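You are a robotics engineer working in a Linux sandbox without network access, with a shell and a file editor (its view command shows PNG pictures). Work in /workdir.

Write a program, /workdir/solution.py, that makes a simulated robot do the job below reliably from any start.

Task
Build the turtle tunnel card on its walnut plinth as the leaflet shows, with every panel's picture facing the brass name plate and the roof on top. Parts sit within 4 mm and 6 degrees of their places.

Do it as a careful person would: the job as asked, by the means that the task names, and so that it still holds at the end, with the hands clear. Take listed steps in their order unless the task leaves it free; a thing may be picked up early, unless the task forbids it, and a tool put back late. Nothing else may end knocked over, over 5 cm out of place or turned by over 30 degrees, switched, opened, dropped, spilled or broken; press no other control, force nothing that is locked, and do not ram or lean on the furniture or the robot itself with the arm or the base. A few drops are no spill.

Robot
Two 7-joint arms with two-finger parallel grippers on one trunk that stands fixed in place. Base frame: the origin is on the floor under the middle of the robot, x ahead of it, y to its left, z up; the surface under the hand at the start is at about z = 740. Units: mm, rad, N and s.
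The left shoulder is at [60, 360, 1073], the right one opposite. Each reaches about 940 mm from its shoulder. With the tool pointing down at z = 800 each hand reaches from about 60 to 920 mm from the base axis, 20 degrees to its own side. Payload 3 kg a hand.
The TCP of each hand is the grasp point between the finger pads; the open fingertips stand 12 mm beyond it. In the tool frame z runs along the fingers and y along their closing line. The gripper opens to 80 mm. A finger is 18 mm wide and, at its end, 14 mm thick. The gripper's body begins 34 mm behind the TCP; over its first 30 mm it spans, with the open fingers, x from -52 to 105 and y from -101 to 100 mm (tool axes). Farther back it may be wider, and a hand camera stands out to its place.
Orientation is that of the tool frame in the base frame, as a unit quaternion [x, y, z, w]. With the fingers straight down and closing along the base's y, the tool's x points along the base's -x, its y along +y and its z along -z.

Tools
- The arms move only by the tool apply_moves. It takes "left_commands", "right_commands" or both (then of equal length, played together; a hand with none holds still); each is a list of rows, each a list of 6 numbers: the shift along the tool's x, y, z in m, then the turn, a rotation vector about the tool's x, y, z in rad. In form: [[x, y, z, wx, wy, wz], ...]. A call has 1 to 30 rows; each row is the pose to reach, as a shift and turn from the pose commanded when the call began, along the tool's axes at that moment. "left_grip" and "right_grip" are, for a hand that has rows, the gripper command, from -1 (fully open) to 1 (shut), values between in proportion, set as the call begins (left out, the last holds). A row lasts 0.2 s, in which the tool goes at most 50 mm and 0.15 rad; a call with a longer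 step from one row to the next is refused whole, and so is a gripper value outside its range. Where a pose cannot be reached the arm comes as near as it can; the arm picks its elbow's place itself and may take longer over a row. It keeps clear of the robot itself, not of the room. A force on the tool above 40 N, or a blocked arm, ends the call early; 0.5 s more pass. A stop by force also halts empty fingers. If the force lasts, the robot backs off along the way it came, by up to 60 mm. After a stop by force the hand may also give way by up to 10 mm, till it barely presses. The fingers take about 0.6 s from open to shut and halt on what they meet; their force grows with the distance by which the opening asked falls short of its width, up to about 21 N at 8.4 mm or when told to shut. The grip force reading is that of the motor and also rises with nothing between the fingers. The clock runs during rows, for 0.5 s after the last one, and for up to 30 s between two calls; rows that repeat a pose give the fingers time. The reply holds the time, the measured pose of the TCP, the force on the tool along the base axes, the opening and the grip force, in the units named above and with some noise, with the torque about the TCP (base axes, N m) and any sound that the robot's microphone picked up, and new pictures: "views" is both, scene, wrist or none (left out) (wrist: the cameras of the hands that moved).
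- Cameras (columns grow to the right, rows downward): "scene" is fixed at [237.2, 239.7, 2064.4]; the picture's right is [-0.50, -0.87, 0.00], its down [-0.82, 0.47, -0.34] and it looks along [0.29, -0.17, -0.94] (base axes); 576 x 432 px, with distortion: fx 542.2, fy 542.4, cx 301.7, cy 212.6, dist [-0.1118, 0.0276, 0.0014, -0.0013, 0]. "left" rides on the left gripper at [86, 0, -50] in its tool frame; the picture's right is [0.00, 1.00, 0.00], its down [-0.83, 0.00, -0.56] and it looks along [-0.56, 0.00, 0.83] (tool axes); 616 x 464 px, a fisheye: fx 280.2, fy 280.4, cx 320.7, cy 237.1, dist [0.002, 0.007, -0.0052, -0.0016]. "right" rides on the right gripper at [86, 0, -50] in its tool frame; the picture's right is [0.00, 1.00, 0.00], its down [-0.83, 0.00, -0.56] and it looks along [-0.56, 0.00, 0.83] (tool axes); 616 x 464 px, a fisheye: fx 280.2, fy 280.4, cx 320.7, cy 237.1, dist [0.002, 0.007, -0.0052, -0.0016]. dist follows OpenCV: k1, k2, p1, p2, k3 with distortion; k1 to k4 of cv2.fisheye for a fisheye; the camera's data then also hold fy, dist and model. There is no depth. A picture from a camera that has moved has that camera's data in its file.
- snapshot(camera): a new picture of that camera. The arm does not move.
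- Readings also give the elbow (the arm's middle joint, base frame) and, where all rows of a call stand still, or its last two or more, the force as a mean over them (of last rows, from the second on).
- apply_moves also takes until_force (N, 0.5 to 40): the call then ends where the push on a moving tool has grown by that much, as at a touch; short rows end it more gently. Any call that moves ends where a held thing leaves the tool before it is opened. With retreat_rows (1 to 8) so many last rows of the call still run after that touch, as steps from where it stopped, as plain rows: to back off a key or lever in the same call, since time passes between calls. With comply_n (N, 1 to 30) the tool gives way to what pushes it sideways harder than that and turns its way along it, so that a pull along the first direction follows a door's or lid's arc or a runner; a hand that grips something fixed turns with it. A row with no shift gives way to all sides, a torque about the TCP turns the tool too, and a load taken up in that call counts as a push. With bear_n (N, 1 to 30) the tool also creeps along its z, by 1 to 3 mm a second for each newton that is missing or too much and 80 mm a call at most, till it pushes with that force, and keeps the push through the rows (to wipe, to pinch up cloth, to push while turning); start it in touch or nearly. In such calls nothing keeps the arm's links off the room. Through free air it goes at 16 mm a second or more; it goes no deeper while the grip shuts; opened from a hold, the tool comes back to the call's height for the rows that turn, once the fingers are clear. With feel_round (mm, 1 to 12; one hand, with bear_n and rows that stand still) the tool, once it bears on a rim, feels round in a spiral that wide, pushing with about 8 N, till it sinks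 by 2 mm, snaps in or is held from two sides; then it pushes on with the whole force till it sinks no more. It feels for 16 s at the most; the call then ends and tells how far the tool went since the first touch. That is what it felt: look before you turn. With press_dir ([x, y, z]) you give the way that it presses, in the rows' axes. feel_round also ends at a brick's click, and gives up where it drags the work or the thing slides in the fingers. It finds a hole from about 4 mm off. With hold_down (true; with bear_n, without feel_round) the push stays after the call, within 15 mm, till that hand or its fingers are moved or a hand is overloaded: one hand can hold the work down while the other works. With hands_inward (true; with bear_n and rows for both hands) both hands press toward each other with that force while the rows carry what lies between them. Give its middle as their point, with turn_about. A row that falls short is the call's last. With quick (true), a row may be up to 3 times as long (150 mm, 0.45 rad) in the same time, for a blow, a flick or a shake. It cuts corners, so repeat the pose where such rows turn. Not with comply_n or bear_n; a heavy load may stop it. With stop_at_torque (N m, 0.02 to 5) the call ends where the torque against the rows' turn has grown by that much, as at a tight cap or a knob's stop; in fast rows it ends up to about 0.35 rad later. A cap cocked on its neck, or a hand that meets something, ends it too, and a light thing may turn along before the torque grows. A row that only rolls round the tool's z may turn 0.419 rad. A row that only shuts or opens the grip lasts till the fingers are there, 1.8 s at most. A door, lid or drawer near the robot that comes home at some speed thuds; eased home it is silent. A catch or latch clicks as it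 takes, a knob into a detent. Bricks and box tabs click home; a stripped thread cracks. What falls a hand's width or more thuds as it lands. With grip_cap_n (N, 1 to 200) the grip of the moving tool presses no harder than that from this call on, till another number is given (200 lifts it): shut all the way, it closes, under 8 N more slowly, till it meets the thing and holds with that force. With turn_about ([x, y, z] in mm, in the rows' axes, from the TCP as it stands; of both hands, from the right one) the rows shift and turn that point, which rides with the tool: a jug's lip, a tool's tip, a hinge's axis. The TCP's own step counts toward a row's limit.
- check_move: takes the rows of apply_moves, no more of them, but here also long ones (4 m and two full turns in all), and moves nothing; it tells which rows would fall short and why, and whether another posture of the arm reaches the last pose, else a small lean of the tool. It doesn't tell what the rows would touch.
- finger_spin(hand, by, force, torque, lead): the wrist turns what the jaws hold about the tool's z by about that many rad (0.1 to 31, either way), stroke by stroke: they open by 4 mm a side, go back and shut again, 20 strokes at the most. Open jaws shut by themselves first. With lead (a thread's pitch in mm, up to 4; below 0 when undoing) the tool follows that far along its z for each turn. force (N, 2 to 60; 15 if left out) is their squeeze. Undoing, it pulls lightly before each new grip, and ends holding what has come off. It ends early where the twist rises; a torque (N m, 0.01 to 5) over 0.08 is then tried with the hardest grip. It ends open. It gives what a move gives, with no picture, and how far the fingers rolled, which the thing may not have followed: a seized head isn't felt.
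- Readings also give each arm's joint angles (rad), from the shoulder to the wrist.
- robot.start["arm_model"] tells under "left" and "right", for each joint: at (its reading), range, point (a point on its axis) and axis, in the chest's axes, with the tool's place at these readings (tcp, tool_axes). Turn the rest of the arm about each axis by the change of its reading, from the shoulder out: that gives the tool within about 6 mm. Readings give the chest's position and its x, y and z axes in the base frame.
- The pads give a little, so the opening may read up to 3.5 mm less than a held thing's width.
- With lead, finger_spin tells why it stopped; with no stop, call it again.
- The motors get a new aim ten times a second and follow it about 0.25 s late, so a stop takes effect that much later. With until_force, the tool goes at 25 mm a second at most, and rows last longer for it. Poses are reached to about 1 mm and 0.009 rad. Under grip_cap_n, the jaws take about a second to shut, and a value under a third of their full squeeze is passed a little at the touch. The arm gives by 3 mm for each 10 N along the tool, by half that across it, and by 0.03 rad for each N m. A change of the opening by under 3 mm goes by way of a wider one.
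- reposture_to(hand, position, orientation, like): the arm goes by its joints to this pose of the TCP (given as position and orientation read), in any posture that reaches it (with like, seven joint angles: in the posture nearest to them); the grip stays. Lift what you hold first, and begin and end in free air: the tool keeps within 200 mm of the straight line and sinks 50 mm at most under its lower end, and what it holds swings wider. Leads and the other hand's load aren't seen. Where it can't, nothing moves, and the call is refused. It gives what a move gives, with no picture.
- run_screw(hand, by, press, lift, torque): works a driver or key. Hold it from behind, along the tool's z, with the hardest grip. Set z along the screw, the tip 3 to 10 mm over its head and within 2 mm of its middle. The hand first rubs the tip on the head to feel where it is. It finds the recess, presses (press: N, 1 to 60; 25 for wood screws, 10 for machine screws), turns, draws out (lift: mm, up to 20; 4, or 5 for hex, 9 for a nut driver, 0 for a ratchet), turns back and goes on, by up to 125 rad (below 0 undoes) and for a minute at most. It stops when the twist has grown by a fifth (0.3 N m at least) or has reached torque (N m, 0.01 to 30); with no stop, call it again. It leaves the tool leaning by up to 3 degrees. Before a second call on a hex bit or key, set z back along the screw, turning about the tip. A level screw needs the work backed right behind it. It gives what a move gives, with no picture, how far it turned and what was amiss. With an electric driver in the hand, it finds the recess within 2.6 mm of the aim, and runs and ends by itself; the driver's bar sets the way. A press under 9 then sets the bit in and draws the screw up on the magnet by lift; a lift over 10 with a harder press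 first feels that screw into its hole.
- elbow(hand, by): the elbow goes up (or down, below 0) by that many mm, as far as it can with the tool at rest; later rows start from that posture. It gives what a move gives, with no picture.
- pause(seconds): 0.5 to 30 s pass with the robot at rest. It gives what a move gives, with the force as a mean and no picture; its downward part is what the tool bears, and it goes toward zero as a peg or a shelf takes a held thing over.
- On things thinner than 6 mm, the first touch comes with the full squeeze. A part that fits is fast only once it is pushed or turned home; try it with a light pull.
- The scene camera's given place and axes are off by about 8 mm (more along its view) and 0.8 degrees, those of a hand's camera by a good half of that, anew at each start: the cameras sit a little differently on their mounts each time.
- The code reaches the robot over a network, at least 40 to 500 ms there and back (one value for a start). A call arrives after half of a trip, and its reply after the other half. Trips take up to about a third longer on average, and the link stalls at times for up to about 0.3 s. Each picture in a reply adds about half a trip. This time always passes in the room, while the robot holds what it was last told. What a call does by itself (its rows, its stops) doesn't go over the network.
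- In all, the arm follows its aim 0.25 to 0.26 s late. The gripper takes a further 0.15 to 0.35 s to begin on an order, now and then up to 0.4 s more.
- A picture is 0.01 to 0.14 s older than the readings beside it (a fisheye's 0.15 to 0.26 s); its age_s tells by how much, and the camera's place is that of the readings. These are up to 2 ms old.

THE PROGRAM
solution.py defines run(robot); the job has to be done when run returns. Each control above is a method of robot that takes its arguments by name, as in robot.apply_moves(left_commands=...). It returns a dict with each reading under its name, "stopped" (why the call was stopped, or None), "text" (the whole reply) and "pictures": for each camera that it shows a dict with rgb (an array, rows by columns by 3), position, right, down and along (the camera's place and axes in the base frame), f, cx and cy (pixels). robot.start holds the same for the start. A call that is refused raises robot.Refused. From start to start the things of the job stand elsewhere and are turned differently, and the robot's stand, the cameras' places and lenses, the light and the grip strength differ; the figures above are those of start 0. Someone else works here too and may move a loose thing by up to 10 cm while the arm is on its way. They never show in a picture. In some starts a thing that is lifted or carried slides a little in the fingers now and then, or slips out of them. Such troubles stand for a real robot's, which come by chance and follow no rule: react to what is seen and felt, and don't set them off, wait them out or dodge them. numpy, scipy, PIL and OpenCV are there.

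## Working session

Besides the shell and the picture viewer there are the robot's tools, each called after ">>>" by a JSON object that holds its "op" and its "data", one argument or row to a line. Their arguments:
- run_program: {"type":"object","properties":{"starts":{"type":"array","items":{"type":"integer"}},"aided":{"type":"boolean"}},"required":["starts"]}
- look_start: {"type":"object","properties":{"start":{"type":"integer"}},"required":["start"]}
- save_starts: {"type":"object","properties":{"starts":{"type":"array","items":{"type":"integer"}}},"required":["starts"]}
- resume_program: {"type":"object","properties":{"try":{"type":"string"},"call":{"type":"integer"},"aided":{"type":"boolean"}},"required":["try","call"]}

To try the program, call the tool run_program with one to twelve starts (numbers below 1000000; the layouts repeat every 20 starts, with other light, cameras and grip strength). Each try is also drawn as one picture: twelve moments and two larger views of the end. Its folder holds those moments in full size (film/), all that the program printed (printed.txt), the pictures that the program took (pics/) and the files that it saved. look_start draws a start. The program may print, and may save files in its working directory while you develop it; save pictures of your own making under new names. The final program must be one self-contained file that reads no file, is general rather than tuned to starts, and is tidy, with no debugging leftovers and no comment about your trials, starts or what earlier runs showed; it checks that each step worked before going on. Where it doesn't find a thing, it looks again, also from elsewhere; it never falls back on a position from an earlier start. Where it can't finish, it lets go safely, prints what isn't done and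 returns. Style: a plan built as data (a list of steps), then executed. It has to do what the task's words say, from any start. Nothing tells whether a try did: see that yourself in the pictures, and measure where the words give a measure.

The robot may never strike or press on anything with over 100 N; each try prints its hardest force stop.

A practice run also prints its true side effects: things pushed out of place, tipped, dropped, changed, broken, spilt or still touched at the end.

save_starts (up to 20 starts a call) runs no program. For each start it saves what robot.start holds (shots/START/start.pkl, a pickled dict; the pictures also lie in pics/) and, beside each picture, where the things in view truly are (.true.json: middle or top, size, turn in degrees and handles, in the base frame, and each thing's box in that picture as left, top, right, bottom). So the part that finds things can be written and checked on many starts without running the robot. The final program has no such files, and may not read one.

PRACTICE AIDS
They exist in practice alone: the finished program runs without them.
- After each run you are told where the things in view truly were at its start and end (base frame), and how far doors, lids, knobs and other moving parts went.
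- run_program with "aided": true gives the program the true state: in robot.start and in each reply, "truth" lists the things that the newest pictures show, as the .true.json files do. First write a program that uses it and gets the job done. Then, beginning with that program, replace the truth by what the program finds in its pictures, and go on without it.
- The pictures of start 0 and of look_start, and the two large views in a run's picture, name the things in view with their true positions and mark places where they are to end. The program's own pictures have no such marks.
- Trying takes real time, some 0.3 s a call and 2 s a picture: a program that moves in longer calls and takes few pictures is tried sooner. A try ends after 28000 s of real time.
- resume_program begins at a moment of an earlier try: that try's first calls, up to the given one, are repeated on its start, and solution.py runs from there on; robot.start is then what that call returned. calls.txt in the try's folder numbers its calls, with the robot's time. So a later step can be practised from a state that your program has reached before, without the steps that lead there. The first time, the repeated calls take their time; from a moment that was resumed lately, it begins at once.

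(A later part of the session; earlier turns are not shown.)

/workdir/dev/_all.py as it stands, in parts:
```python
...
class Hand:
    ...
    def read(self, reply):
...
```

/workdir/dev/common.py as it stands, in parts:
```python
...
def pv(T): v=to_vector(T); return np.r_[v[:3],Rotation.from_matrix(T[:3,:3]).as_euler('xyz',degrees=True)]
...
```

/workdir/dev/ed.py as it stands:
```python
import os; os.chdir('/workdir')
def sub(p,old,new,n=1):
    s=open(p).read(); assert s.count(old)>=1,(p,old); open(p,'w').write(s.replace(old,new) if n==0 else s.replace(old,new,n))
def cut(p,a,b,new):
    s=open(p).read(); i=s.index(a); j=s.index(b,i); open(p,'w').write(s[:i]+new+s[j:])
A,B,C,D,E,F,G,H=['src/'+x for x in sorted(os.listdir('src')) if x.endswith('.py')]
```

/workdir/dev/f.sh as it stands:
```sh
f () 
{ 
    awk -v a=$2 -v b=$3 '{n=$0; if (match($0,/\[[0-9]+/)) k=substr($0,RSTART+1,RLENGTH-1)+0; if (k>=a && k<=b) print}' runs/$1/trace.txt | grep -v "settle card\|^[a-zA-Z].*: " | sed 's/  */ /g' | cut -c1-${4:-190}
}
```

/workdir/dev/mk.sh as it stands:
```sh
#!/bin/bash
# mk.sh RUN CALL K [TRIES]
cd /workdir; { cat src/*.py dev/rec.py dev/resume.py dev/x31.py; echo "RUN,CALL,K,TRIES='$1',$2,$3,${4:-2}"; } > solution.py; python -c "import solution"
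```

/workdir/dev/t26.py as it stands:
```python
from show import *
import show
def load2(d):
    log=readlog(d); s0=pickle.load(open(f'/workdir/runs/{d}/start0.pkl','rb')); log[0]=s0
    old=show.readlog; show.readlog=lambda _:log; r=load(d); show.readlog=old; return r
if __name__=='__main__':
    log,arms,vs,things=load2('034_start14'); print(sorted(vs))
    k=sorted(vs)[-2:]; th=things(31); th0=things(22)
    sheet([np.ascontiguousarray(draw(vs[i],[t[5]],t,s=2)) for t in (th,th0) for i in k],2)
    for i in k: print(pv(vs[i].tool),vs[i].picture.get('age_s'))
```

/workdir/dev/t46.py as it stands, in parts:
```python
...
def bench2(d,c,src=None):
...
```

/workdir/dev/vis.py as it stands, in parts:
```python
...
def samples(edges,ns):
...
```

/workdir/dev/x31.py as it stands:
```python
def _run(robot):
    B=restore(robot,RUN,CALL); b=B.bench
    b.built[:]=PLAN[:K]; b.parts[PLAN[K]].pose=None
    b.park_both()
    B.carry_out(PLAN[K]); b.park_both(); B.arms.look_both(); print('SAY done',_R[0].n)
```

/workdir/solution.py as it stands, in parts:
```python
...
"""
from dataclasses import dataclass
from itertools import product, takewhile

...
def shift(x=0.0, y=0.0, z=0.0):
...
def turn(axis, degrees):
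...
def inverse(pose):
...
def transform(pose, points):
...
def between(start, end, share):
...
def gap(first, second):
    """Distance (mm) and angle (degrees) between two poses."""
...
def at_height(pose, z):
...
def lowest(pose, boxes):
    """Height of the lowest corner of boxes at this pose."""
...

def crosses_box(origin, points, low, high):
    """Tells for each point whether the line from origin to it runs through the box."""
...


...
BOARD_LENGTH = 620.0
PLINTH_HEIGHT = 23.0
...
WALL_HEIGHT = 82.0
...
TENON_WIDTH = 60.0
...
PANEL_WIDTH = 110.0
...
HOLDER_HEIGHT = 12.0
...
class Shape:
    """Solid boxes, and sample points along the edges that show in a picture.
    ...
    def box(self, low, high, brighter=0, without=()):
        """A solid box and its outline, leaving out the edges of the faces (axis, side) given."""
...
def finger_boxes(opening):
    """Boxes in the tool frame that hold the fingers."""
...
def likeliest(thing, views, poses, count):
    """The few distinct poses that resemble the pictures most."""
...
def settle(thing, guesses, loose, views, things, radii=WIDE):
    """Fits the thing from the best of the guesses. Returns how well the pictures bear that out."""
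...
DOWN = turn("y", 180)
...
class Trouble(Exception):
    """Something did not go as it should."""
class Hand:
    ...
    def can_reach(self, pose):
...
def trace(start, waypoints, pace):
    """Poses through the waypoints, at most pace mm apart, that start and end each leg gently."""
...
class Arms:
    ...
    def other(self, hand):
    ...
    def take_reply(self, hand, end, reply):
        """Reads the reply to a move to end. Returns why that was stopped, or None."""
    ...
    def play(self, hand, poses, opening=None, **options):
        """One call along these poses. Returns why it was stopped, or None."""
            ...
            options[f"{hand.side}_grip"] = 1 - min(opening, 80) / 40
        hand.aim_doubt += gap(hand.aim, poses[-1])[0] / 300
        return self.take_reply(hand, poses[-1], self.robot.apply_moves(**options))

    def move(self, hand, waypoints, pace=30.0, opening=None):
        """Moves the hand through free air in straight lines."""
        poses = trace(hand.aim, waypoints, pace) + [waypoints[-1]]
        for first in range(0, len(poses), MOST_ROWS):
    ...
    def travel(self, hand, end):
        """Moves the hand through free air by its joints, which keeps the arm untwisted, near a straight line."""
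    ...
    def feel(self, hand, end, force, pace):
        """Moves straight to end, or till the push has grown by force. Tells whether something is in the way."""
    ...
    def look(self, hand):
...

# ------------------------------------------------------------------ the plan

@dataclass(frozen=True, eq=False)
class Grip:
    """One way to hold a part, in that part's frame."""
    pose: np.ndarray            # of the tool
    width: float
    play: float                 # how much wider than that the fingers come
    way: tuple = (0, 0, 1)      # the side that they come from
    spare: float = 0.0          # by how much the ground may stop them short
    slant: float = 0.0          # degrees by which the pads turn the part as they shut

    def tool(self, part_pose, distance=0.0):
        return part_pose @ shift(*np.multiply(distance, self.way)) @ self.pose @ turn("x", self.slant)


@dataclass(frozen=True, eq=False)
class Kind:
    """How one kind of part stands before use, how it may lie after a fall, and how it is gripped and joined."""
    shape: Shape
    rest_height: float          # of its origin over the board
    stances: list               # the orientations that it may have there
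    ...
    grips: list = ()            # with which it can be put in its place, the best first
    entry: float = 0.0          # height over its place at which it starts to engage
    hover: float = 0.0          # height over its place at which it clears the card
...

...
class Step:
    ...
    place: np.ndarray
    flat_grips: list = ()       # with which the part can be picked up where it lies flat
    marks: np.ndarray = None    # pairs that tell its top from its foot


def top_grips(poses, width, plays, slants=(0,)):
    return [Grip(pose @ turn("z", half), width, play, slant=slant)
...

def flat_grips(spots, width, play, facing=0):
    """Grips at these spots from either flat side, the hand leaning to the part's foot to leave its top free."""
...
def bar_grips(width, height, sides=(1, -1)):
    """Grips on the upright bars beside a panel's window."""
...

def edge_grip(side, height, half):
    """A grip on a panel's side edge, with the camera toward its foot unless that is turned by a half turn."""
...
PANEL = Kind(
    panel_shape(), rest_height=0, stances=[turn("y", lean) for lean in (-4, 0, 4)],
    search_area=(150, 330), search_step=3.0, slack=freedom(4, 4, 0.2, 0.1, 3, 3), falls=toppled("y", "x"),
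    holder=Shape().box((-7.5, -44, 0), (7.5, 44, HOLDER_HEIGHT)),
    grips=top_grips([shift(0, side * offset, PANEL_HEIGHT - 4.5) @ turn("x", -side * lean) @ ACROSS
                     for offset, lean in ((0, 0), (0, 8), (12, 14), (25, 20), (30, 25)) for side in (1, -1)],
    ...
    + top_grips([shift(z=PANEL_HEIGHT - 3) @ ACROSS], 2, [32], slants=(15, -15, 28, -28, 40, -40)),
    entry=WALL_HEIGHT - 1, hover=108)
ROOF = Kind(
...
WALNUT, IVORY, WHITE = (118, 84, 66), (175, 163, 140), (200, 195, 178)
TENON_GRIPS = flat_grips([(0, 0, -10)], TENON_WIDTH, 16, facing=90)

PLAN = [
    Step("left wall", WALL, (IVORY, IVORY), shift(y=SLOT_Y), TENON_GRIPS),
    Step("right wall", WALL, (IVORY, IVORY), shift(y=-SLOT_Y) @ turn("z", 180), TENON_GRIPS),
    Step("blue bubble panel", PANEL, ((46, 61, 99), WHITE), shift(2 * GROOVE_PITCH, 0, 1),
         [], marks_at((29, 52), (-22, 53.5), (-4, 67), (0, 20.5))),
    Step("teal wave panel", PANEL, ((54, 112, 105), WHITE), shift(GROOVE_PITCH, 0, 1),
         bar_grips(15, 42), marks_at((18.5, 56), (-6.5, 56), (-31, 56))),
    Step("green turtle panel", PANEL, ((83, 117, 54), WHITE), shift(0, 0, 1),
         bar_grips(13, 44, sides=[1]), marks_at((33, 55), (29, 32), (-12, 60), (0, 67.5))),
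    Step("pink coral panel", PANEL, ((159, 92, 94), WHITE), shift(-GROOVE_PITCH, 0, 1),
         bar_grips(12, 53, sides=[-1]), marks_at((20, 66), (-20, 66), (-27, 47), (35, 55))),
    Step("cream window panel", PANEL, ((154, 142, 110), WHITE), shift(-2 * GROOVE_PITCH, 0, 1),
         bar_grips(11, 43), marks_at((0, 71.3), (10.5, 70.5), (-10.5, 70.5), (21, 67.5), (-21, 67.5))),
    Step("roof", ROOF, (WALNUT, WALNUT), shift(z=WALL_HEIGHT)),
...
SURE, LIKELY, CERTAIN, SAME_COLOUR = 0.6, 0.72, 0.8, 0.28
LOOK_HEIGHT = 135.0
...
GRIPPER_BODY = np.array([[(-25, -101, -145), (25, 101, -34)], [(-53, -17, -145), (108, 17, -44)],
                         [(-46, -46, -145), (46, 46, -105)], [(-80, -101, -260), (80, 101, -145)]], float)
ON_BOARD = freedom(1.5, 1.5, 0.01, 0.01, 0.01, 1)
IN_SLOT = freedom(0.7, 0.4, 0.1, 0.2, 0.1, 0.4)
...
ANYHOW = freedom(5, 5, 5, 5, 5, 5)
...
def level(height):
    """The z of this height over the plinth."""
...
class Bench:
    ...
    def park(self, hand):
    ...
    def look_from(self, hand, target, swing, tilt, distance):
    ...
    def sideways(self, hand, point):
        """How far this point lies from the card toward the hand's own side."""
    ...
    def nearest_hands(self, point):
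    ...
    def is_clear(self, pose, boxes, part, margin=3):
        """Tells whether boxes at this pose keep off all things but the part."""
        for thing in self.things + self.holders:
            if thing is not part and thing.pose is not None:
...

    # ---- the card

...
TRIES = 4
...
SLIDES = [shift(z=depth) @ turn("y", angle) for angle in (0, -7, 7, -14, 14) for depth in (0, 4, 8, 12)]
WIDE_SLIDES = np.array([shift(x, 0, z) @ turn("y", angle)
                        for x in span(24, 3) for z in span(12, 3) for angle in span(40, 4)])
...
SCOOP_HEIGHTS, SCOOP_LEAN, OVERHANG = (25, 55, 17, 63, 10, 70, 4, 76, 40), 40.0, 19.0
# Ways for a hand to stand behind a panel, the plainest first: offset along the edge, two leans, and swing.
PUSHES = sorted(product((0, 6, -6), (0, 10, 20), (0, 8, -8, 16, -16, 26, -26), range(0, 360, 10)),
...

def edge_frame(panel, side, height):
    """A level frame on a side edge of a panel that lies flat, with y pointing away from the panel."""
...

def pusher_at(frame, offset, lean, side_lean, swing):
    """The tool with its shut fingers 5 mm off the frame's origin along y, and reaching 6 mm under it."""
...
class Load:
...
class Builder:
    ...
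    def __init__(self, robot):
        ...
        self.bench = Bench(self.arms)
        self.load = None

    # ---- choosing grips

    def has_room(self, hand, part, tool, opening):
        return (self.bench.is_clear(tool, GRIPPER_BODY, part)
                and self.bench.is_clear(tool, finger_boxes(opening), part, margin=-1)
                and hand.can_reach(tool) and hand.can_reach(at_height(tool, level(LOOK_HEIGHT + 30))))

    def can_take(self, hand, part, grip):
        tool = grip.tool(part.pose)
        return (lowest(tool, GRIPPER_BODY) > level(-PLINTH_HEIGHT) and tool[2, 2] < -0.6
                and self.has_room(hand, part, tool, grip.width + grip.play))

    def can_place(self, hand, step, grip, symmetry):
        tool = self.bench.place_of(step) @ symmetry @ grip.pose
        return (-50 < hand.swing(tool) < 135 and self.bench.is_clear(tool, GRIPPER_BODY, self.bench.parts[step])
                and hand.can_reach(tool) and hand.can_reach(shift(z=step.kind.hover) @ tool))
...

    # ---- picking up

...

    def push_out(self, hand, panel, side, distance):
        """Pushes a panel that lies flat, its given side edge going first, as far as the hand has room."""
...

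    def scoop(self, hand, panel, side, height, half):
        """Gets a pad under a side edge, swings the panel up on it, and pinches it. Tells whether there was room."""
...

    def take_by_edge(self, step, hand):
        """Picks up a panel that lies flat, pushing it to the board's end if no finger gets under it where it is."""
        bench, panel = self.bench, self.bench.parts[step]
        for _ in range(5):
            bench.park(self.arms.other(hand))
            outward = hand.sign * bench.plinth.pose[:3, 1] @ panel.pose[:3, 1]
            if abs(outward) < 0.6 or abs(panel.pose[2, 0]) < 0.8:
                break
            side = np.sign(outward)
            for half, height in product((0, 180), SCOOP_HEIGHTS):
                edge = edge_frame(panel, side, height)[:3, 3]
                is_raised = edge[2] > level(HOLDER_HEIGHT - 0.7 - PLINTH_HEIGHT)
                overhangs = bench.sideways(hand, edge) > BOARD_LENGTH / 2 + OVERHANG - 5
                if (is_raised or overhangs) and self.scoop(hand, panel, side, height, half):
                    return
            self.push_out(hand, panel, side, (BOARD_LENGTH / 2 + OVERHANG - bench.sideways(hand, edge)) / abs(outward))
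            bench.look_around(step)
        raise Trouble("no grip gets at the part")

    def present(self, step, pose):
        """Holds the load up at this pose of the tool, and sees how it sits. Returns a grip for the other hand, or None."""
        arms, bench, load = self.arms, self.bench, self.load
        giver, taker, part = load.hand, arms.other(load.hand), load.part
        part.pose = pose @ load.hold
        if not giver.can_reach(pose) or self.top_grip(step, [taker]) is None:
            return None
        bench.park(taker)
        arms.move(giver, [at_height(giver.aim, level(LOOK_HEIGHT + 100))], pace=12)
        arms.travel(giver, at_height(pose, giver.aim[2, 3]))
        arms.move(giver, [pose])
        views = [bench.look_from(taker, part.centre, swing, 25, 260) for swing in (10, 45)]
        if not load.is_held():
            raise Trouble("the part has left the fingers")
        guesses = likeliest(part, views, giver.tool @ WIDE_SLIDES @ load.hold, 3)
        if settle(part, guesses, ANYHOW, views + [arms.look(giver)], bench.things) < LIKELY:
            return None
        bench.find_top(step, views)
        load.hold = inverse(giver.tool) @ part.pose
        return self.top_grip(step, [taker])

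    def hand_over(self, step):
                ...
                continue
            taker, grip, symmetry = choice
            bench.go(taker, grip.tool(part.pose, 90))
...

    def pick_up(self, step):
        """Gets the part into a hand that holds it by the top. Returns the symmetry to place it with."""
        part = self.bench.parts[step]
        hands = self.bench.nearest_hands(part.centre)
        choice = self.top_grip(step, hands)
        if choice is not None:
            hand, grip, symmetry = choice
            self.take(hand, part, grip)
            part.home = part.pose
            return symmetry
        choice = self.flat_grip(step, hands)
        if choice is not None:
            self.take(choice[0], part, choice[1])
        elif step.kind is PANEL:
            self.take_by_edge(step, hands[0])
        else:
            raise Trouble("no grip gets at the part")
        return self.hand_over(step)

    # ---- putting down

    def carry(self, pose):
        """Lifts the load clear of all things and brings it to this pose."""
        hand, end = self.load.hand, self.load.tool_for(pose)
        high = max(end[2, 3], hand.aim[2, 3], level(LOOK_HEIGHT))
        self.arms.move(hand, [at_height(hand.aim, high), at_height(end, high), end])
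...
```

```bash
cd /workdir/dev; cat > e61.py <<'E'
from ed import *
# ---- plan data
sub(F,'''@dataclass(frozen=True, eq=False)
class Kind:''','''@dataclass(frozen=True, eq=False)
class Bar:
    """Where the fingers can straddle a part that lies flat. The frame has y across it and z out of the face."""
    frame: np.ndarray
    width: float

    def grips(self, part_pose, ground):
        """The grips on it that get the fingertips past the part's face, the most upright first."""
        up = (part_pose @ self.frame)[2]
        upright = np.degrees(np.arctan2(up[0], up[2]))
        for lean, side_lean, half in BAR_LEANS:
            pointing = turn("y", upright + lean) @ turn("x", side_lean) @ turn("z", half) @ DOWN
            tool = self.frame @ pointing @ shift(z=-4)
            if abs(pointing[2, 2]) > 0.8 and lowest(part_pose @ tool, finger_boxes(self.width + 10)) > ground - 9:
                yield Grip(tool, self.width, 10, tuple(-tool[:3, 2]), spare=11)


@dataclass(frozen=True, eq=False)
class Kind:''')
sub(F,'''# ------------------------------------------------------------------ the plan
''','''# ------------------------------------------------------------------ the plan

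BAR_LEANS = sorted(product((0, 10, -10, 20, -20, 30, -30), (0, 8, -8, 16, -16), (0, 180)),
                   key=lambda leans: np.hypot(leans[0], 2 * leans[1]))

''')
sub(F,'''    entry: float = 0.0 ''','''    side_grips: list = ()       # with which it can be picked up where it stands on its side
    entry: float = 0.0 ''')
sub(F,'''    flat_grips: list = ()       # with which the part can be picked up where it lies flat
''','''    bars: list = ()
''')
cut(F,'def flat_grips','def edge_grip','''def upright_bars(width, *spots):
    """Bars beside a panel's window, at these spots (y, z)."""
    return [Bar(shift(0, *spot) @ turn("y", 90), width) for spot in spots]


def level_bars(width, *spots):
    """Bars over or under a panel's window, at these spots (y, z)."""
    return [Bar(bar.frame @ turn("z", 90), width) for bar in upright_bars(width, *spots)]


''')
sub(F,'''    entry=WALL_HEIGHT - 1,''','''    side_grips=[edge_grip(*choice) for choice in product((1, -1), (40, 20, 60, 8, 72), (0, 180))],
    entry=WALL_HEIGHT - 1,''')
sub(F,'TENON_GRIPS = flat_grips([(0, 0, -10)], TENON_WIDTH, 16, facing=90)','TENON = Bar(shift(z=-11) @ turn("x", 90) @ turn("z", 90), TENON_WIDTH)')
sub(F,'TENON_GRIPS','[TENON]',0)
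sub(F,'bar_grips(15, 42), ','''upright_bars(15, (47.5, 43.5), (-47.5, 43.5))
         + level_bars(22.5, (25, 68.7), (-25, 68.7)) + level_bars(30, (25, 15), (-6, 15)),
         ''')
sub(F,'bar_grips(13, 44, sides=[1]), ','''upright_bars(13.5, (48.3, 29), (48.3, 54)) + level_bars(12, (28, 74)) + level_bars(14.5, (28, 7.3)),
         ''')
sub(F,'bar_grips(12, 53, sides=[-1]), ','''upright_bars(11, (49.5, 56.5), (-49.5, 52))
         + level_bars(10, (28, 75), (-28, 75)) + level_bars(19.5, (-2, 9.7)),
         ''')
sub(F,'bar_grips(11, 43), ','''upright_bars(13, (48.5, 40.5), (-48.5, 40.5)) + level_bars(12, (0, 6)),
         ''')
# ---- geometry helper
sub(A,'def crosses_box','''def encloses(boxes, points, margin):
    """Tells whether any of the points is within margin of one of the boxes."""
    return any(np.all((points > low - margin) & (points < high + margin), axis=1).any() for low, high in boxes)


def crosses_box''')
cut(G,'        for thing in self.things + self.holders:','    # ---- the card','''        return not any(encloses(boxes, transform(inverse(pose) @ thing.pose, thing.shape.samples[:, :3]), margin)
                       for thing in self.things + self.holders if thing is not part and thing.pose is not None)

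''')
sub(G,'ON_BOARD =','RIGHT_LIMIT = 470.0     # the room ends on the right, so a wrist stays this near to the card there\nON_BOARD =')
# ---- builder
cut(H,'WIDE_SLIDES =','NUDGES','''WIDE_SLIDES = np.array([shift(x, 0, z) @ turn("y", angle) @ turn("x", tip)
                        for x in span(24, 4) for z in span(12, 3) for angle in span(40, 4) for tip in span(18, 9)])
''')
cut(H,'# Ways for a hand','def edge_frame','''HAND_BOXES = [*GRIPPER_BODY, *finger_boxes(30)]
HAND_EDGES = np.vstack([Shape().box(*box).samples[:, :3] for box in HAND_BOXES])


def hands_clash(first, second):
    """Tells whether the hands touch with their tools at these poses."""
    relative = inverse(first) @ second
    return any(encloses(HAND_BOXES, transform(pose, HAND_EDGES), 4) for pose in (relative, inverse(relative)))


''')
cut(H,'def pusher_at','@dataclass','')
sub(H,'''        self.load = None

    # ---- choosing''','''        self.load = None
        self.uses = Counter()       # of each bar

    # ---- choosing''')
sub(A,'from dataclasses','from collections import Counter\nfrom dataclasses'); sub(A,'product, takewhile','product')
cut(H,'    def has_room','    def can_place','''    def has_room(self, hand, part, tool, opening):
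        bench = self.bench
        return (transform(tool, (0, 0, -260))[1] > bench.plinth.pose[1, 3] - RIGHT_LIMIT
                and lowest(tool, GRIPPER_BODY) > level(-PLINTH_HEIGHT)
                and bench.is_clear(tool, GRIPPER_BODY, part) and bench.is_clear(tool, finger_boxes(opening), part, -1)
                and hand.can_reach(tool) and hand.can_reach(at_height(tool, level(LOOK_HEIGHT + 30))))

    def can_take(self, hand, part, grip, pose):
        tool = grip.tool(pose)
        return (tool[2, 2] < -0.6 and self.bench.is_clear(grip.tool(pose, 35), GRIPPER_BODY, part, 0)
                and self.has_room(hand, part, tool, grip.width + grip.play))

''')
cut(H,'    def top_grip','    # ---- picking up','''    def top_grip(self, step, pose, hands, giver_tool=None):
        """(hand, grip, symmetry) that serves both for the part at this pose and at its place, or None."""
        part = self.bench.parts[step]
        for leeway, hand, grip, symmetry in product((118, 158), hands, step.kind.grips, step.kind.symmetries):
            if (abs(hand.swing(grip.tool(pose)) - 68) < leeway
                    and (giver_tool is None or not (grip.slant or hands_clash(grip.tool(pose), giver_tool)))
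                    and self.can_take(hand, part, grip, pose) and self.can_place(hand, step, grip, symmetry)):
                return hand, grip, symmetry
        return None

    def offer(self, step, giver, hold, bearing=100):
        """A pose of the giver's tool, pointing inward, at which the other hand can take the part, or None."""
        inward, options = (turn("z", -giver.sign * bearing) @ turn("y", 5))[:3, 0], []
        for yaw, pitch, roll in product(range(0, 360, 20), span(18, 18), span(18, 18)):
            tool = turn("z", yaw) @ turn("y", pitch) @ turn("x", roll) @ inverse(hold)
            tool[:3, 3] = 480, giver.sign * 20, level(190)
            astray = np.degrees(np.arccos(np.clip(tool[:3, 2] @ inward, -1, 1)))
            if astray < 40 and tool[2, 2] < 0.1:
                options.append((astray + np.hypot(pitch, roll), tool))
        for _, tool in sorted(options, key=lambda option: option[0]):
            if giver.can_reach(tool) and self.top_grip(step, tool @ hold, [self.arms.other(giver)], tool):
                return tool
        return None

    def makeshift_grip(self, step, hands):
        """(hand, grip) that picks up a fallen part so that it can be handed over, or None."""
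        def rank(bar):
            """Bars that lie high give the pads more to hold; one that has failed goes to the back."""
            return 20 * self.uses[bar] - (part.pose @ bar.frame)[2, 3]

        part = self.bench.parts[step]
        ground = min(level(-PLINTH_HEIGHT), lowest(part.pose, part.shape.boxes))
        for hand, bar in product(hands, [None, *sorted(step.bars, key=rank)]):
            for grip in bar.grips(part.pose, ground) if bar else step.kind.side_grips:
                if self.can_take(hand, part, grip, part.pose) and self.offer(step, hand, inverse(grip.pose)) is not None:
                    self.uses[bar] += 1
                    return hand, grip
        return None

''')
cut(H,'    def push_out','    def scoop','''    def drag_out(self, step, hand):
        """Draws a panel that lies flat away from the card, with the shut fingers bearing on it."""
        arms, bench, panel = self.arms, self.bench, self.bench.parts[step]
        distance = (BOARD_LENGTH - PANEL_WIDTH) / 2 + OVERHANG - bench.sideways(hand, panel.centre)
        away = shift(*hand.sign * min(distance, 60 if step.bars else 120) * bench.plinth.pose[:3, 1])
        spots = [bar.frame[:3, 3] for bar in step.bars] or [
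            (0, y, z) for y in (0, 15, -15, 30, -30) for z in (40, 30, 50, 20, 60)]
        for lean, spot, swing in product((0, 10, -10), spots if distance > 4 else [], range(0, 360, 15)):
            tool = shift(*transform(panel.pose, spot)) @ turn("z", swing) @ turn("y", lean) @ DOWN @ shift(z=-14)
            if all(self.has_room(hand, panel, between(tool, away @ tool, share), 0) for share in (0, 0.3, 0.6, 1)):
                break
        else:
            raise Trouble("no grip gets at the part")
        bench.go(hand, at_height(tool, level(LOOK_HEIGHT)))
        arms.move(hand, [shift(z=15) @ tool], opening=0)
        arms.feel(hand, shift(z=-14) @ tool, 3, 2)
        arms.play(hand, [hand.aim] * 3 + trace(hand.aim, [away @ hand.aim], 5), bear_n=5)
        arms.move(hand, [at_height(hand.aim, level(LOOK_HEIGHT))], pace=15)
        arms.grip(hand, 80)

''')
sub(E,'''        hand.aim_doubt += gap(hand.aim, poses[-1])[0] / 300
        return self.take_reply(hand, poses[-1], self.robot.apply_moves(**options))
''','''        hand.aim_doubt += gap(hand.aim, poses[-1])[0] / 300
        stopped = self.take_reply(hand, poses[-1], self.robot.apply_moves(**options))
        if "bear_n" in options:
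            hand.aim, hand.aim_doubt = hand.tool, 4.0
        return stopped
''')
cut(H,'    def take_by_edge','            taker, grip, symmetry = choice','''    def take_by_edge(self, step, hand):
        """Picks up a panel that lies flat, if a finger gets under its outer edge. Tells whether it did."""
        bench, panel = self.bench, self.bench.parts[step]
        outward = hand.sign * bench.plinth.pose[:3, 1] @ panel.pose[:3, 1]
        if abs(outward) < 0.6:
            return False
        for half, height in product((0, 180), SCOOP_HEIGHTS):
            edge = edge_frame(panel, np.sign(outward), height)[:3, 3]
            is_raised = edge[2] > level(HOLDER_HEIGHT - 0.7 - PLINTH_HEIGHT)
            overhangs = bench.sideways(hand, edge) > BOARD_LENGTH / 2 + OVERHANG - 5
            if (is_raised or overhangs) and self.scoop(hand, panel, np.sign(outward), height, half):
                return True
        return False

    def present(self, step, bearing):
        """Holds the load up and sees how it sits. Returns a grip for the other hand, or None."""
        arms, bench, load = self.arms, self.bench, self.load
        giver, taker, part = load.hand, arms.other(load.hand), load.part
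        pose = self.offer(step, giver, load.hold, bearing)
        if pose is None:
            return None
        bench.park(taker)
        arms.move(giver, [at_height(giver.aim, level(LOOK_HEIGHT + 100))], pace=12)
        arms.travel(giver, at_height(pose, giver.aim[2, 3]))
        arms.move(giver, [pose])
        part.pose = giver.tool @ load.hold
        views = [bench.look_from(taker, part.centre, swing, 25, 260) for swing in (10, 45)]
        if not load.is_held():
            raise Trouble("the part has left the fingers")
        guesses = likeliest(part, views, giver.tool @ WIDE_SLIDES @ load.hold, 3)
        if settle(part, guesses, ANYHOW, views + [arms.look(giver)], bench.things) < LIKELY:
            return None
        bench.find_top(step, views)
        load.hold = inverse(giver.tool) @ part.pose
        return self.top_grip(step, part.pose, [taker], giver.tool)

    def hand_over(self, step):
        """Passes the load to the other hand, which takes it by the top. Returns the symmetry to place it with."""
        arms, bench, given = self.arms, self.bench, self.load
        giver, part = given.hand, given.part
        for bearing in (100, 75, 125, 100):
            choice = self.present(step, bearing)
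            if choice is None:
                continue
''')
cut(H,'    def pick_up','    # ---- putting down','''    def pick_up(self, step):
        """Gets the part into a hand that holds it by the top. Returns the symmetry to place it with."""
        bench, part = self.bench, self.bench.parts[step]
        for _ in range(TRIES):
            hands = bench.nearest_hands(part.centre)
            choice = self.top_grip(step, part.pose, hands)
            if choice is not None:
                hand, grip, symmetry = choice
                self.take(hand, part, grip)
                part.home = part.pose
                return symmetry
            choice = self.makeshift_grip(step, hands)
            if choice is not None:
                self.take(choice[0], part, choice[1])
                return self.hand_over(step)
            if step.kind is not PANEL or abs(part.pose[2, 0]) < 0.8:
                break
            bench.park(hands[1])
            if self.take_by_edge(step, hands[0]):
                return self.hand_over(step)
            self.drag_out(step, hands[0])
            bench.look_around(step)
        raise Trouble("no grip gets at the part")

''')
E
python e61.py; cd ..; cat src/*.py > solution.py; python -c "import solution"; sed -n 1,25p dev/show.py
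cat > dev/t51.py <<'E'
from t46 import *
import time,collections
cases=[('057_start9',132,2),('057_start9',193,3),('057_start9',361,6),('057_start10',268,3),('057_start10',468,5),('057_start10',555,6),('057_start11',130,2),('057_start11',240,3),('057_start11',305,4),('057_start11',346,4),('057_start11',386,5),('057_start11',478,6),('057_start11',510,6),
 ('050_start3',139,2),('050_start4',132,2),('050_start6',150,2),('050_start7',138,2),('050_start8',131,2)]
def dry2(B,step):
    b=B.bench; part=b.parts[step]; B.uses=collections.Counter()
    class Done(Exception): pass
    def go(hand,pose): raise Done('go',hand.side,pv(inverse(b.plinth.pose)@pose))
    def take(hand,part,grip): raise Done('take',hand.side,grip.width,pv(grip.pose),'lean',np.degrees(np.arccos(-grip.tool(part.pose)[2,2])).round(),'z',grip.tool(part.pose)[2,3].round(1),'offer',None if grip in step.kind.grips else pv(B.offer(step,hand,inverse(grip.pose)))[3:])
    b.go=go; b.park=lambda h:None; B.take=take; B.arms.grip=lambda *a:None
    try: B.pick_up(step)
    except Done as e: return e.args
    except Trouble as e: return ('FAIL',str(e))
if __name__=='__main__':
  for d,c,k in cases:
    B,b,vs,log=bench2(d,c); step=PLAN[k]; part=b.parts[step]
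    if part.pose is None: print(d,c,'none'); continue
    for s in PLAN[2:k]:
        if s not in b.built: b.parts[s].pose=None
    t=time.time(); r=dry2(B,step)
    print(d[4:],c,step.name[:4],transform(inverse(b.plinth.pose),part.centre).round(),*r,f'{time.time()-t:.0f}s')
E
cd dev; python t51.py | sed 's/  */ /g'
```

```text
from common import *
def load(d):
    log=readlog(d); arms=Arms(Fake(log[0][2])); vs={}
    kinds={s.name:s for s in PLAN}
    for i,(n,kw,r) in enumerate(log[1:],1):
        if 'left_position' in r:
            for h in arms.hands: h.read(r)
        if n=='snapshot':
            h={'left':arms.hands[0],'right':arms.hands[1]}.get(kw['camera'])
            v=View(r['pictures'][kw['camera']],h,[(x.tool,[HAND_OUTLINE,*finger_boxes(x.opening)]) for x in arms.hands]); v.tool=h.tool if h else None; v.call=i; v.truth=r.get('truth'); vs[i]=v
            v.tools=[x.tool for x in arms.hands]
    st=log[-1][2]['_state']
    for h,x in zip(arms.hands,st['hands']): h.mount_error,h.camera_offset=x[:2]
    def things(i):
        st=log[min(i,len(log)-1)][2]['_state']['things']
        out=[Thing(PLINTH.shape,(WALNUT,WALNUT),p) if n=='plinth' else Thing(kinds[n].kind.shape,kinds[n].colours,p) for n,p in st.items()]
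        for t,n in zip(out,st): t.name=n
        return out
    return log,arms,vs,things
if __name__=='__main__':
    log,arms,vs,things=load(sys.argv[1]); ims=[]
    plain='-p' in sys.argv
    for a in [a for a in sys.argv[2:] if a!='-p']:
        i=int(a); 
        if i not in vs: print('no view',i,sorted(vs)); continue
057_start9 132 none
057_start9 193 none
057_start9 361 none
057_start10 268 none
start10 468 pink [-111. 162. -16.] take left 11 [ 3.96 50.06 56.5 -172. -89.94 -180. ] lean 1.0 z 769.7 offer [-172. -89.94 -120. ] 6s
057_start10 555 none
057_start11 130 none
057_start11 240 none
start11 305 gree [106. 179. -18.] take left 13.5 [-3.64 48.3 52.33 0. 65.38 0. ] lean 0.0 z 753.8 offer [ -71.93 71.99 -165.33] 1s
start11 346 gree [-71. 107. -9.] take left 13.5 [ -3.96 48.86 28.97 -8. -89.53 -180. ] lean 21.0 z 764.5 offer [ -8. -89.53 80. ] 1s
057_start11 386 none
start11 478 crea [ 33. -221. -13.] go right [ 6.58 -258.65 44.01 -140. 10.97 -0.54] 4s
start11 510 crea [ 39. -207. -9.] take right 13 [ 4. -48.5 40.49 0. -89.89 0. ] lean 0.0 z 767.9 offer [ -0. -89.89 -60. ] 1s
050_start3 139 none
050_start4 132 none
050_start6 150 none
050_start7 138 none
050_start8 131 none
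```

```bash
cd /workdir/dev; python - <<'E'
s=open('t51.py').read()
i=s.index('cases=['); j=s.index('def dry2')
s=s[:i]+'''import re,glob
def landings(pat):
    out=[]
    for d in sorted(glob.glob('/workdir/runs/'+pat)):
        last=None
        for l in open(d+'/trace.txt'):
            m=re.match(r' *\\[(\\d+)\\] settle (\\w+).*?\\[(.*?)\\] sup (\\S+) col (\\S+) .* c \\[',l)
            if m and float(m[4])>.8 and float(m[5])>.3:
                v=np.array(m[3].split(),float); T=shift(*v[:3])@turn('xyz',v[3:]); k=[i for i,s in enumerate(PLAN) if s.name.startswith(m[2])][0]
                c=transform(T,(0,0,40))
                if 2<=k<=6 and c[2]<100 and (last is None or np.linalg.norm(c-last)>8): out.append((os.path.basename(d),int(m[1]),k,T)); last=c
    return out
'''+s[j:s.index("if __name__")]+'''if __name__=='__main__':
  for d,c,k,T in sum((landings(p) for p in sys.argv[1:]),[]):
    B,b,vs,log=bench2(d,c); step=PLAN[k]; part=b.parts[step]; part.pose=b.plinth.pose@T
    for s in PLAN[2:k]:
        if s not in b.built: b.parts[s].pose=None
    t=time.time(); r=dry2(B,step)
    print(d[4:],c,step.name[:4],transform(T,(0,0,40)).round(),*r,f'{time.time()-t:.0f}s')
'''
open('t51.py','w').write(s)
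E
python t51.py '057*' '050*' | sed 's/  */ /g'
```

```text
start10 140 blue [ 46. 224. -16.] go left [ 23.67 239.94 135.14 179.99 10. 149.86] 2s
start10 161 blue [ 46. 232. -16.] go left [ 23.77 233.79 135.14 179.99 10. 149.85] 2s
start10 182 blue [ 43. 273. -16.] go left [ 69.53 311.34 39.25 -140. 9.72 -179.36] 0s
start10 269 teal [ 27. -230. -12.] go right [ 11.21 -268.28 43.93 140. -15.52 179.92] 2s
start10 467 pink [-111. 162. -16.] take left 11 [ 3.96 50.06 56.5 -172. -89.94 -180. ] lean 1.0 z 769.7 offer [-172. -89.94 -120. ] 7s
start10 556 crea [ -9. -135. -13.] take right 13 [ 3.88 -48.5 39.54 0. -76.06 0. ] lean 0.0 z 765.0 offer [105.59 -72.23 179.4 ] 0s
start11 133 blue [-47. 202. -16.] go left [ -37.14 202.08 135.63 -180. -0.01 -15.16] 0s
start11 154 blue [-48. 273. -16.] go left [-20.95 311.04 39.37 140. -9.65 0.64] 0s
start11 240 teal [ -99. -149. -18.] take right 30 [ 3.91 -6.86 15. 90. -0. -102.45] lean 10.0 z 760.5 offer [ 90. -0. -162.45] 2s
start11 304 gree [106. 179. -18.] take left 13.5 [-3.64 48.3 52.33 0. 65.38 0. ] lean 0.0 z 753.8 offer [ 71.94 71.99 -34.66] 1s
start11 345 gree [-71. 107. -9.] take left 13.5 [ -3.96 48.86 28.97 -8. -89.53 -180. ] lean 21.0 z 764.5 offer [ -8. -89.53 80. ] 1s
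start11 389 pink [-117. 197. -17.] take left 19.5 [ 3.96 -1.92 9.14 82. -0. -88.78] lean 13.0 z 771.1 offer [100. -0.38 -8.84] 0s
start11 477 crea [ 33. -221. -13.] go right [ 6.57 -258.65 44. -140. 10.96 -0.54] 4s
start11 509 crea [ 39. -207. -9.] take right 13 [ 4. -48.5 40.49 0. -89.88 0. ] lean 0.0 z 767.9 offer [ -0. -89.88 -60. ] 1s
start9 132 blue [-32. 149. -14.] go left [-36.49 180.3 134.73 180. 0.01 -14.96] 1s
start9 195 teal [ -27. -189. -11.] take right 30 [ 3.74 26.42 15. 90. -0. -69.21] lean 20.0 z 769.2 offer [ 90. -0. -169.21] 0s
start9 217 teal [ -27. -274. -13.] take right 15 [ 3.99 47.5 43.22 0. -85.95 0. ] lean 0.0 z 765.4 offer [ -0. -85.95 -60. ] 0s
start9 361 crea [ -4. -154. -11.] go right [ 4.35 -201.83 134.73 -180. -0.01 -179.92] 6s
start3 139 blue [-15. 242. -11.] go left [ 5.34 241.77 135.89 179.98 0.01 150.26] 0s
start4 132 blue [-44. 216. -16.] go left [ -34.61 215.92 135.25 -179.99 0. -15.23] 0s
start6 150 blue [-55. 252. -16.] go left [-76.09 289.95 38.39 139.99 9.36 -0.04] 0s
start7 138 blue [-43. 182. -17.] go left [-33.21 182.13 134.41 180. 0.01 0.14] 0s
start8 131 blue [-47. 214. -17.] go left [-36.83 214.1 134.54 180. -0. -15.16] 0s
```

```bash
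cd /workdir/dev; cat > t52.py <<'E'
from t51 import *
for a in sys.argv[1:]:
  d,c=a.split(':')
  for d,c,k,T in [x for x in landings(d) if x[1]==int(c)]:
    B,b,vs,log=bench2(d,c); step=PLAN[k]; part=b.parts[step]; part.pose=b.plinth.pose@T
    for s in PLAN[2:k]:
        if s not in b.built: b.parts[s].pose=None
    hand=b.nearest_hands(part.centre)[0]; print(a,pv(T))
    for bar in step.bars:
        gs=list(bar.grips(part.pose,min(751,lowest(part.pose,part.shape.boxes)))); cnt=collections.Counter()
        for g in gs:
            t=g.tool(part.pose); w=why(b,t,part,g.width+g.play)
            cnt[str(sorted(set(w))) if w else ('reach' if not B.can_take(hand,part,g,part.pose) else 'offer' if B.offer(step,hand,inverse(g.pose)) is None else 'OK')]+=1
        print('  ',(T@bar.frame)[:3,3].round(),len(gs),cnt.most_common(3))
E
python t52.py 057_start10:269 057_start11:477 057_start9:361 057_start9:195 057_start11:389 | sed 's/  */ /g'
```

```text
057_start10:269 [ -11.72 -230.16 -1.75 -178.95 74.48 -179.07]Traceback (most recent call last):
  File "/workdir/dev/t52.py", line 13, in <module>
    cnt[str(sorted(set(w))) if w else ('reach' if not B.can_take(hand,part,g,part.pose) else 'offer' if B.offer(step,hand,inverse(g.pose)) is None else 'OK')]+=1
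            ~~~~~~^^^^^^^^
TypeError: '<' not supported between instances of 'int' and 'str'
```

```bash
cd /workdir/dev; sed -i 's/str(sorted(set(w)))/str(sorted(set(map(str,w))))/' t52.py; python t52.py 057_start10:269 057_start11:477 057_start9:361 057_start9:195 057_start11:389 | sed 's/  */ /g; s/["'"'"']//g' | cut -c1-170
```

```text
057_start10:269 [ -11.72 -230.16 -1.75 -178.95 74.48 -179.07]
 [ 30. -183. -14.] 56 [([(\f\, \hold\), (1, \crea\)], 21), ([(\f\, \hold\), (0, \crea\), (1, \crea\)], 14), ([(\f\, \hold\)], 5)]
 [ 30. -278. -13.] 56 [([(\f\, \hold\), (1, \crea\)], 28), ([(\f\, \hold\), (0, \crea\), (1, \crea\)], 20), ([(\f\, \hold\)], 8)]
 [ 55. -205. -20.] 12 [([(\f\, \hold\), (0, \crea\)], 7), ([(\f\, \hold\), (0, \crea\), (1, \crea\)], 4), ([(\f\, \hold\), (0, \crea\), (1, \blue\), (1, \crea\), (1, \rig
 [ 54. -255. -20.] 12 [([(\f\, \hold\), (0, \crea\)], 6), ([(\f\, \hold\), (0, \crea\), (1, \crea\)], 5), ([(\f\, \hold\), (0, \crea\), (1, \crea\), (1, \hold\)], 1)]
 [ 3. -205. -6.] 62 [([(\f\, \hold\), (0, \crea\)], 35), ([(\f\, \hold\), (0, \crea\), (0, \hold\)], 11), ([(\f\, \hold\), (0, \crea\), (0, \hold\), (2, \crea\)], 4)]
 [ 3. -236. -6.] 62 [([(\f\, \hold\), (0, \crea\)], 38), ([(\f\, \hold\), (0, \crea\), (0, \hold\)], 19), ([(\f\, \hold\), (0, \crea\), (1, \hold\)], 2)]
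057_start11:477 [ 72.04 -221.63 -21.02 -8.57 -78.91 7.87]
 [ 33. -173. -15.] 48 [([(\f\, \hold\)], 28), ([(\f\, \hold\), (0, \blue\), (0, \plin\), (0, \righ\)], 8), (offer, 4)]
 [ 32. -270. -12.] 60 [([(\f\, \hold\)], 60)]
 [ 66. -222. -20.] 8 [([(\f\, \hold\)], 8)]
057_start9:361 [ -41.38 -159.77 -22.81 0.65 73.17 9.38]
 [ -10. -106. -11.] 52 [([(\f\, \hold\), (\f\, \plin\), (0, \righ\)], 18), ([(\f\, \hold\), (0, \righ\)], 16), ([(\f\, \hold\), (\f\, \plin\), (0, \plin\), (0, \righ\), (
 [ 4. -202. -11.] 52 [([(\f\, \hold\)], 45), ([(\f\, \hold\), (1, \roof\)], 5), ([(\f\, \hold\), (0, \righ\)], 2)]
 [ -36. -159. -21.] 6 [([(1, \righ\)], 3), (offer, 3)]
057_start9:195 [ 13.16 -187.69 -8.03 169.81 -85.56 -167.56]
 [ -32. -142. -11.] 66 [([(0, \righ\)], 43), ([(0, \plin\), (0, \righ\)], 11), ([(0, \plin\), (0, \righ\), (2, \righ\)], 4)]
 [ -28. -237. -12.] 66 [(offer, 25), (OK, 18), ([(1, \crea\)], 15)]
 [ -56. -165. -13.] 58 [(offer, 23), (OK, 9), ([(1, \righ\)], 6)]
 [ -54. -215. -14.] 52 [([(\f\, \roof\)], 41), ([(\f\, \roof\), (3, \righ\)], 3), ([(\f\, \roof\), (1, \righ\), (3, \righ\)], 3)]
 [ -3. -163. -9.] 70 [([(0, \crea\)], 35), ([(0, \crea\), (1, \righ\)], 8), (OK, 5)]
 [ -2. -194. -9.] 66 [([(\f\, \hold\), (0, \crea\)], 44), ([(\f\, \hold\), (0, \crea\), (1, \plin\), (1, \righ\)], 4), ([(\f\, \hold\), (0, \crea\), (3, \righ\)], 4)]
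057_start11:389 [ -79.59 195.23 -2.77 176.78 -69.28 -179.83]
 [-130. 248. -22.] 50 [(offer, 25), (OK, 14), (reach, 11)]
 [-131. 149. -22.] 50 [(offer, 19), (OK, 16), (reach, 11)]
 [-148. 227. -29.] 6 [(OK, 4), (offer, 2)]
 [-151. 171. -30.] 2 [(OK, 2)]
 [-89. 194. -6.] 70 [([(\f\, \hold\)], 47), (OK, 21), ([(\f\, \hold\), (1, \plin\)], 1)]
```

```bash
cd /workdir/dev; cat > e62.py <<'E'
from ed import *
cut(H,'    def can_take','    def can_place','''    def can_take(self, hand, part, grip, pose):
        """Fingers that straddle a bar need room only down to its far face: what lies under it may stop them."""
        tool = grip.tool(pose)
        return (tool[2, 2] < -0.6
                and all(self.bench.is_clear(grip.tool(pose, back), GRIPPER_BODY, part, 0) for back in (0, 35))
                and self.has_room(hand, part, grip.tool(pose, 0.8 * grip.spare), grip.width + grip.play))

''')
E
python e62.py; ./mk.sh 057_start11 453 6 2
```

```text
(no output)
```

>>> {"op": "resume_program", "data": {
  "try": "057_start11",
  "call": 453,
  "aided": true
}}

```text
start 11: the program ran to its end; ended at 1267 s after 75 calls; force stops 0; side effects: none; picture: runs/059_start11/film.png
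truly, at the start (base frame, mm): grooved side wall middle [672.0, 154.0, 805.0], turned -90.0 degrees; grooved side wall middle [672.0, -94.0, 805.0], turned 90.0 degrees; cream window panel middle [719.0, -202.0, 791.0], turned -90.0 degrees; pink coral panel middle [540.0, 262.0, 791.0], turned -90.0 degrees; green turtle panel middle [720.0, 262.0, 791.0], turned -90.0 degrees; teal wave panel middle [650.0, -202.0, 791.0], turned -90.0 degrees; blue bubble panel middle [630.0, 262.0, 791.0], turned -90.0 degrees; walnut roof middle [527.0, -217.0, 764.0], turned -14.0 degrees; walnut plinth middle [629.0, 30.0, 763.0], turned -90.0 degrees; tunnel card board middle [627.0, 30.0, 752.0], turned -90.0 degrees; tunnel card leaflet middle [892.0, 30.0, 873.0], turned -90.0 degrees
truly, at the end (base frame, mm): grooved side wall middle [637.0, 89.0, 813.0], turned -90.0 degrees; grooved side wall middle [637.0, -29.0, 813.0], turned 90.0 degrees; cream window panel middle [725.0, -202.0, 791.0], turned -90.0 degrees; pink coral panel middle [517.0, 267.0, 758.0], turned -91.0 degrees; green turtle panel middle [664.0, 183.0, 763.0], turned -142.0 degrees; teal wave panel middle [670.0, -160.0, 767.0], turned 111.0 degrees; blue bubble panel middle [673.0, 32.0, 865.0], turned -90.0 degrees; walnut roof middle [527.0, -217.0, 764.0], turned -14.0 degrees
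[34] TROUBLE the fingers did not get hold of the part
[69] TROUBLE the fingers did not get hold of the part
[75] TROUBLE the cream window panel could not be placed
Stopped CRASH Trouble('the cream window panel could not be placed')
```

```bash
cd /workdir; . dev/f.sh; f 059_start11 15 40 170; cat src/*.py dev/rec.py dev/inject.py > solution.py; cat >> solution.py <<'E'
SEED=4; RANGE=(-0.1,0.75)
WHICH=lambda r:['blue','teal','green','pink','cream']
TRIES=3
E
python -c "import solution"
```

```text
 [21] settle cream wind [-107.79 237.65 -23.01 -0.03 3.27 -0.05] sup 0.36 col 0.33 moved [8.81 3.27]
 [21] settle cream wind [ -72.68 237.17 -0.43 -177.79 -68.8 177.5 ] sup 0.87 col 0.64 moved [10.52 1.23] c [524.99 266.48 758.5 ] [([725.0, -202.0, 791.0], -90.0, 6)]
== cream window panel [21 t=1113.7 cpu=33] left [ 3.96 -0.06 5.44 -82. 0. 89.14] 10
 [29] settle cream wind [ -68.19 237.14 1.49 179.49 -69.66 -179.86] sup 0.82 col 0.55 moved [4.88 1.29] c [529.27 266.65 760.97] [([725.0, -202.0, 791.0], -90.0, 6)]
 [31 t=1161.4] left at [560. 266. 782.5] F [-0.3 -0.4 1.9] w 21.8 STOP stopped in row 11 (left hand): the force on the tool changed by as much as was asked; the 
 [32 t=1163.2] left at [559.9 265.9 782.5] F [0.1 0.6 0.4] w 0.1 
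 [34] TROUBLE the fingers did not get hold of the part
```

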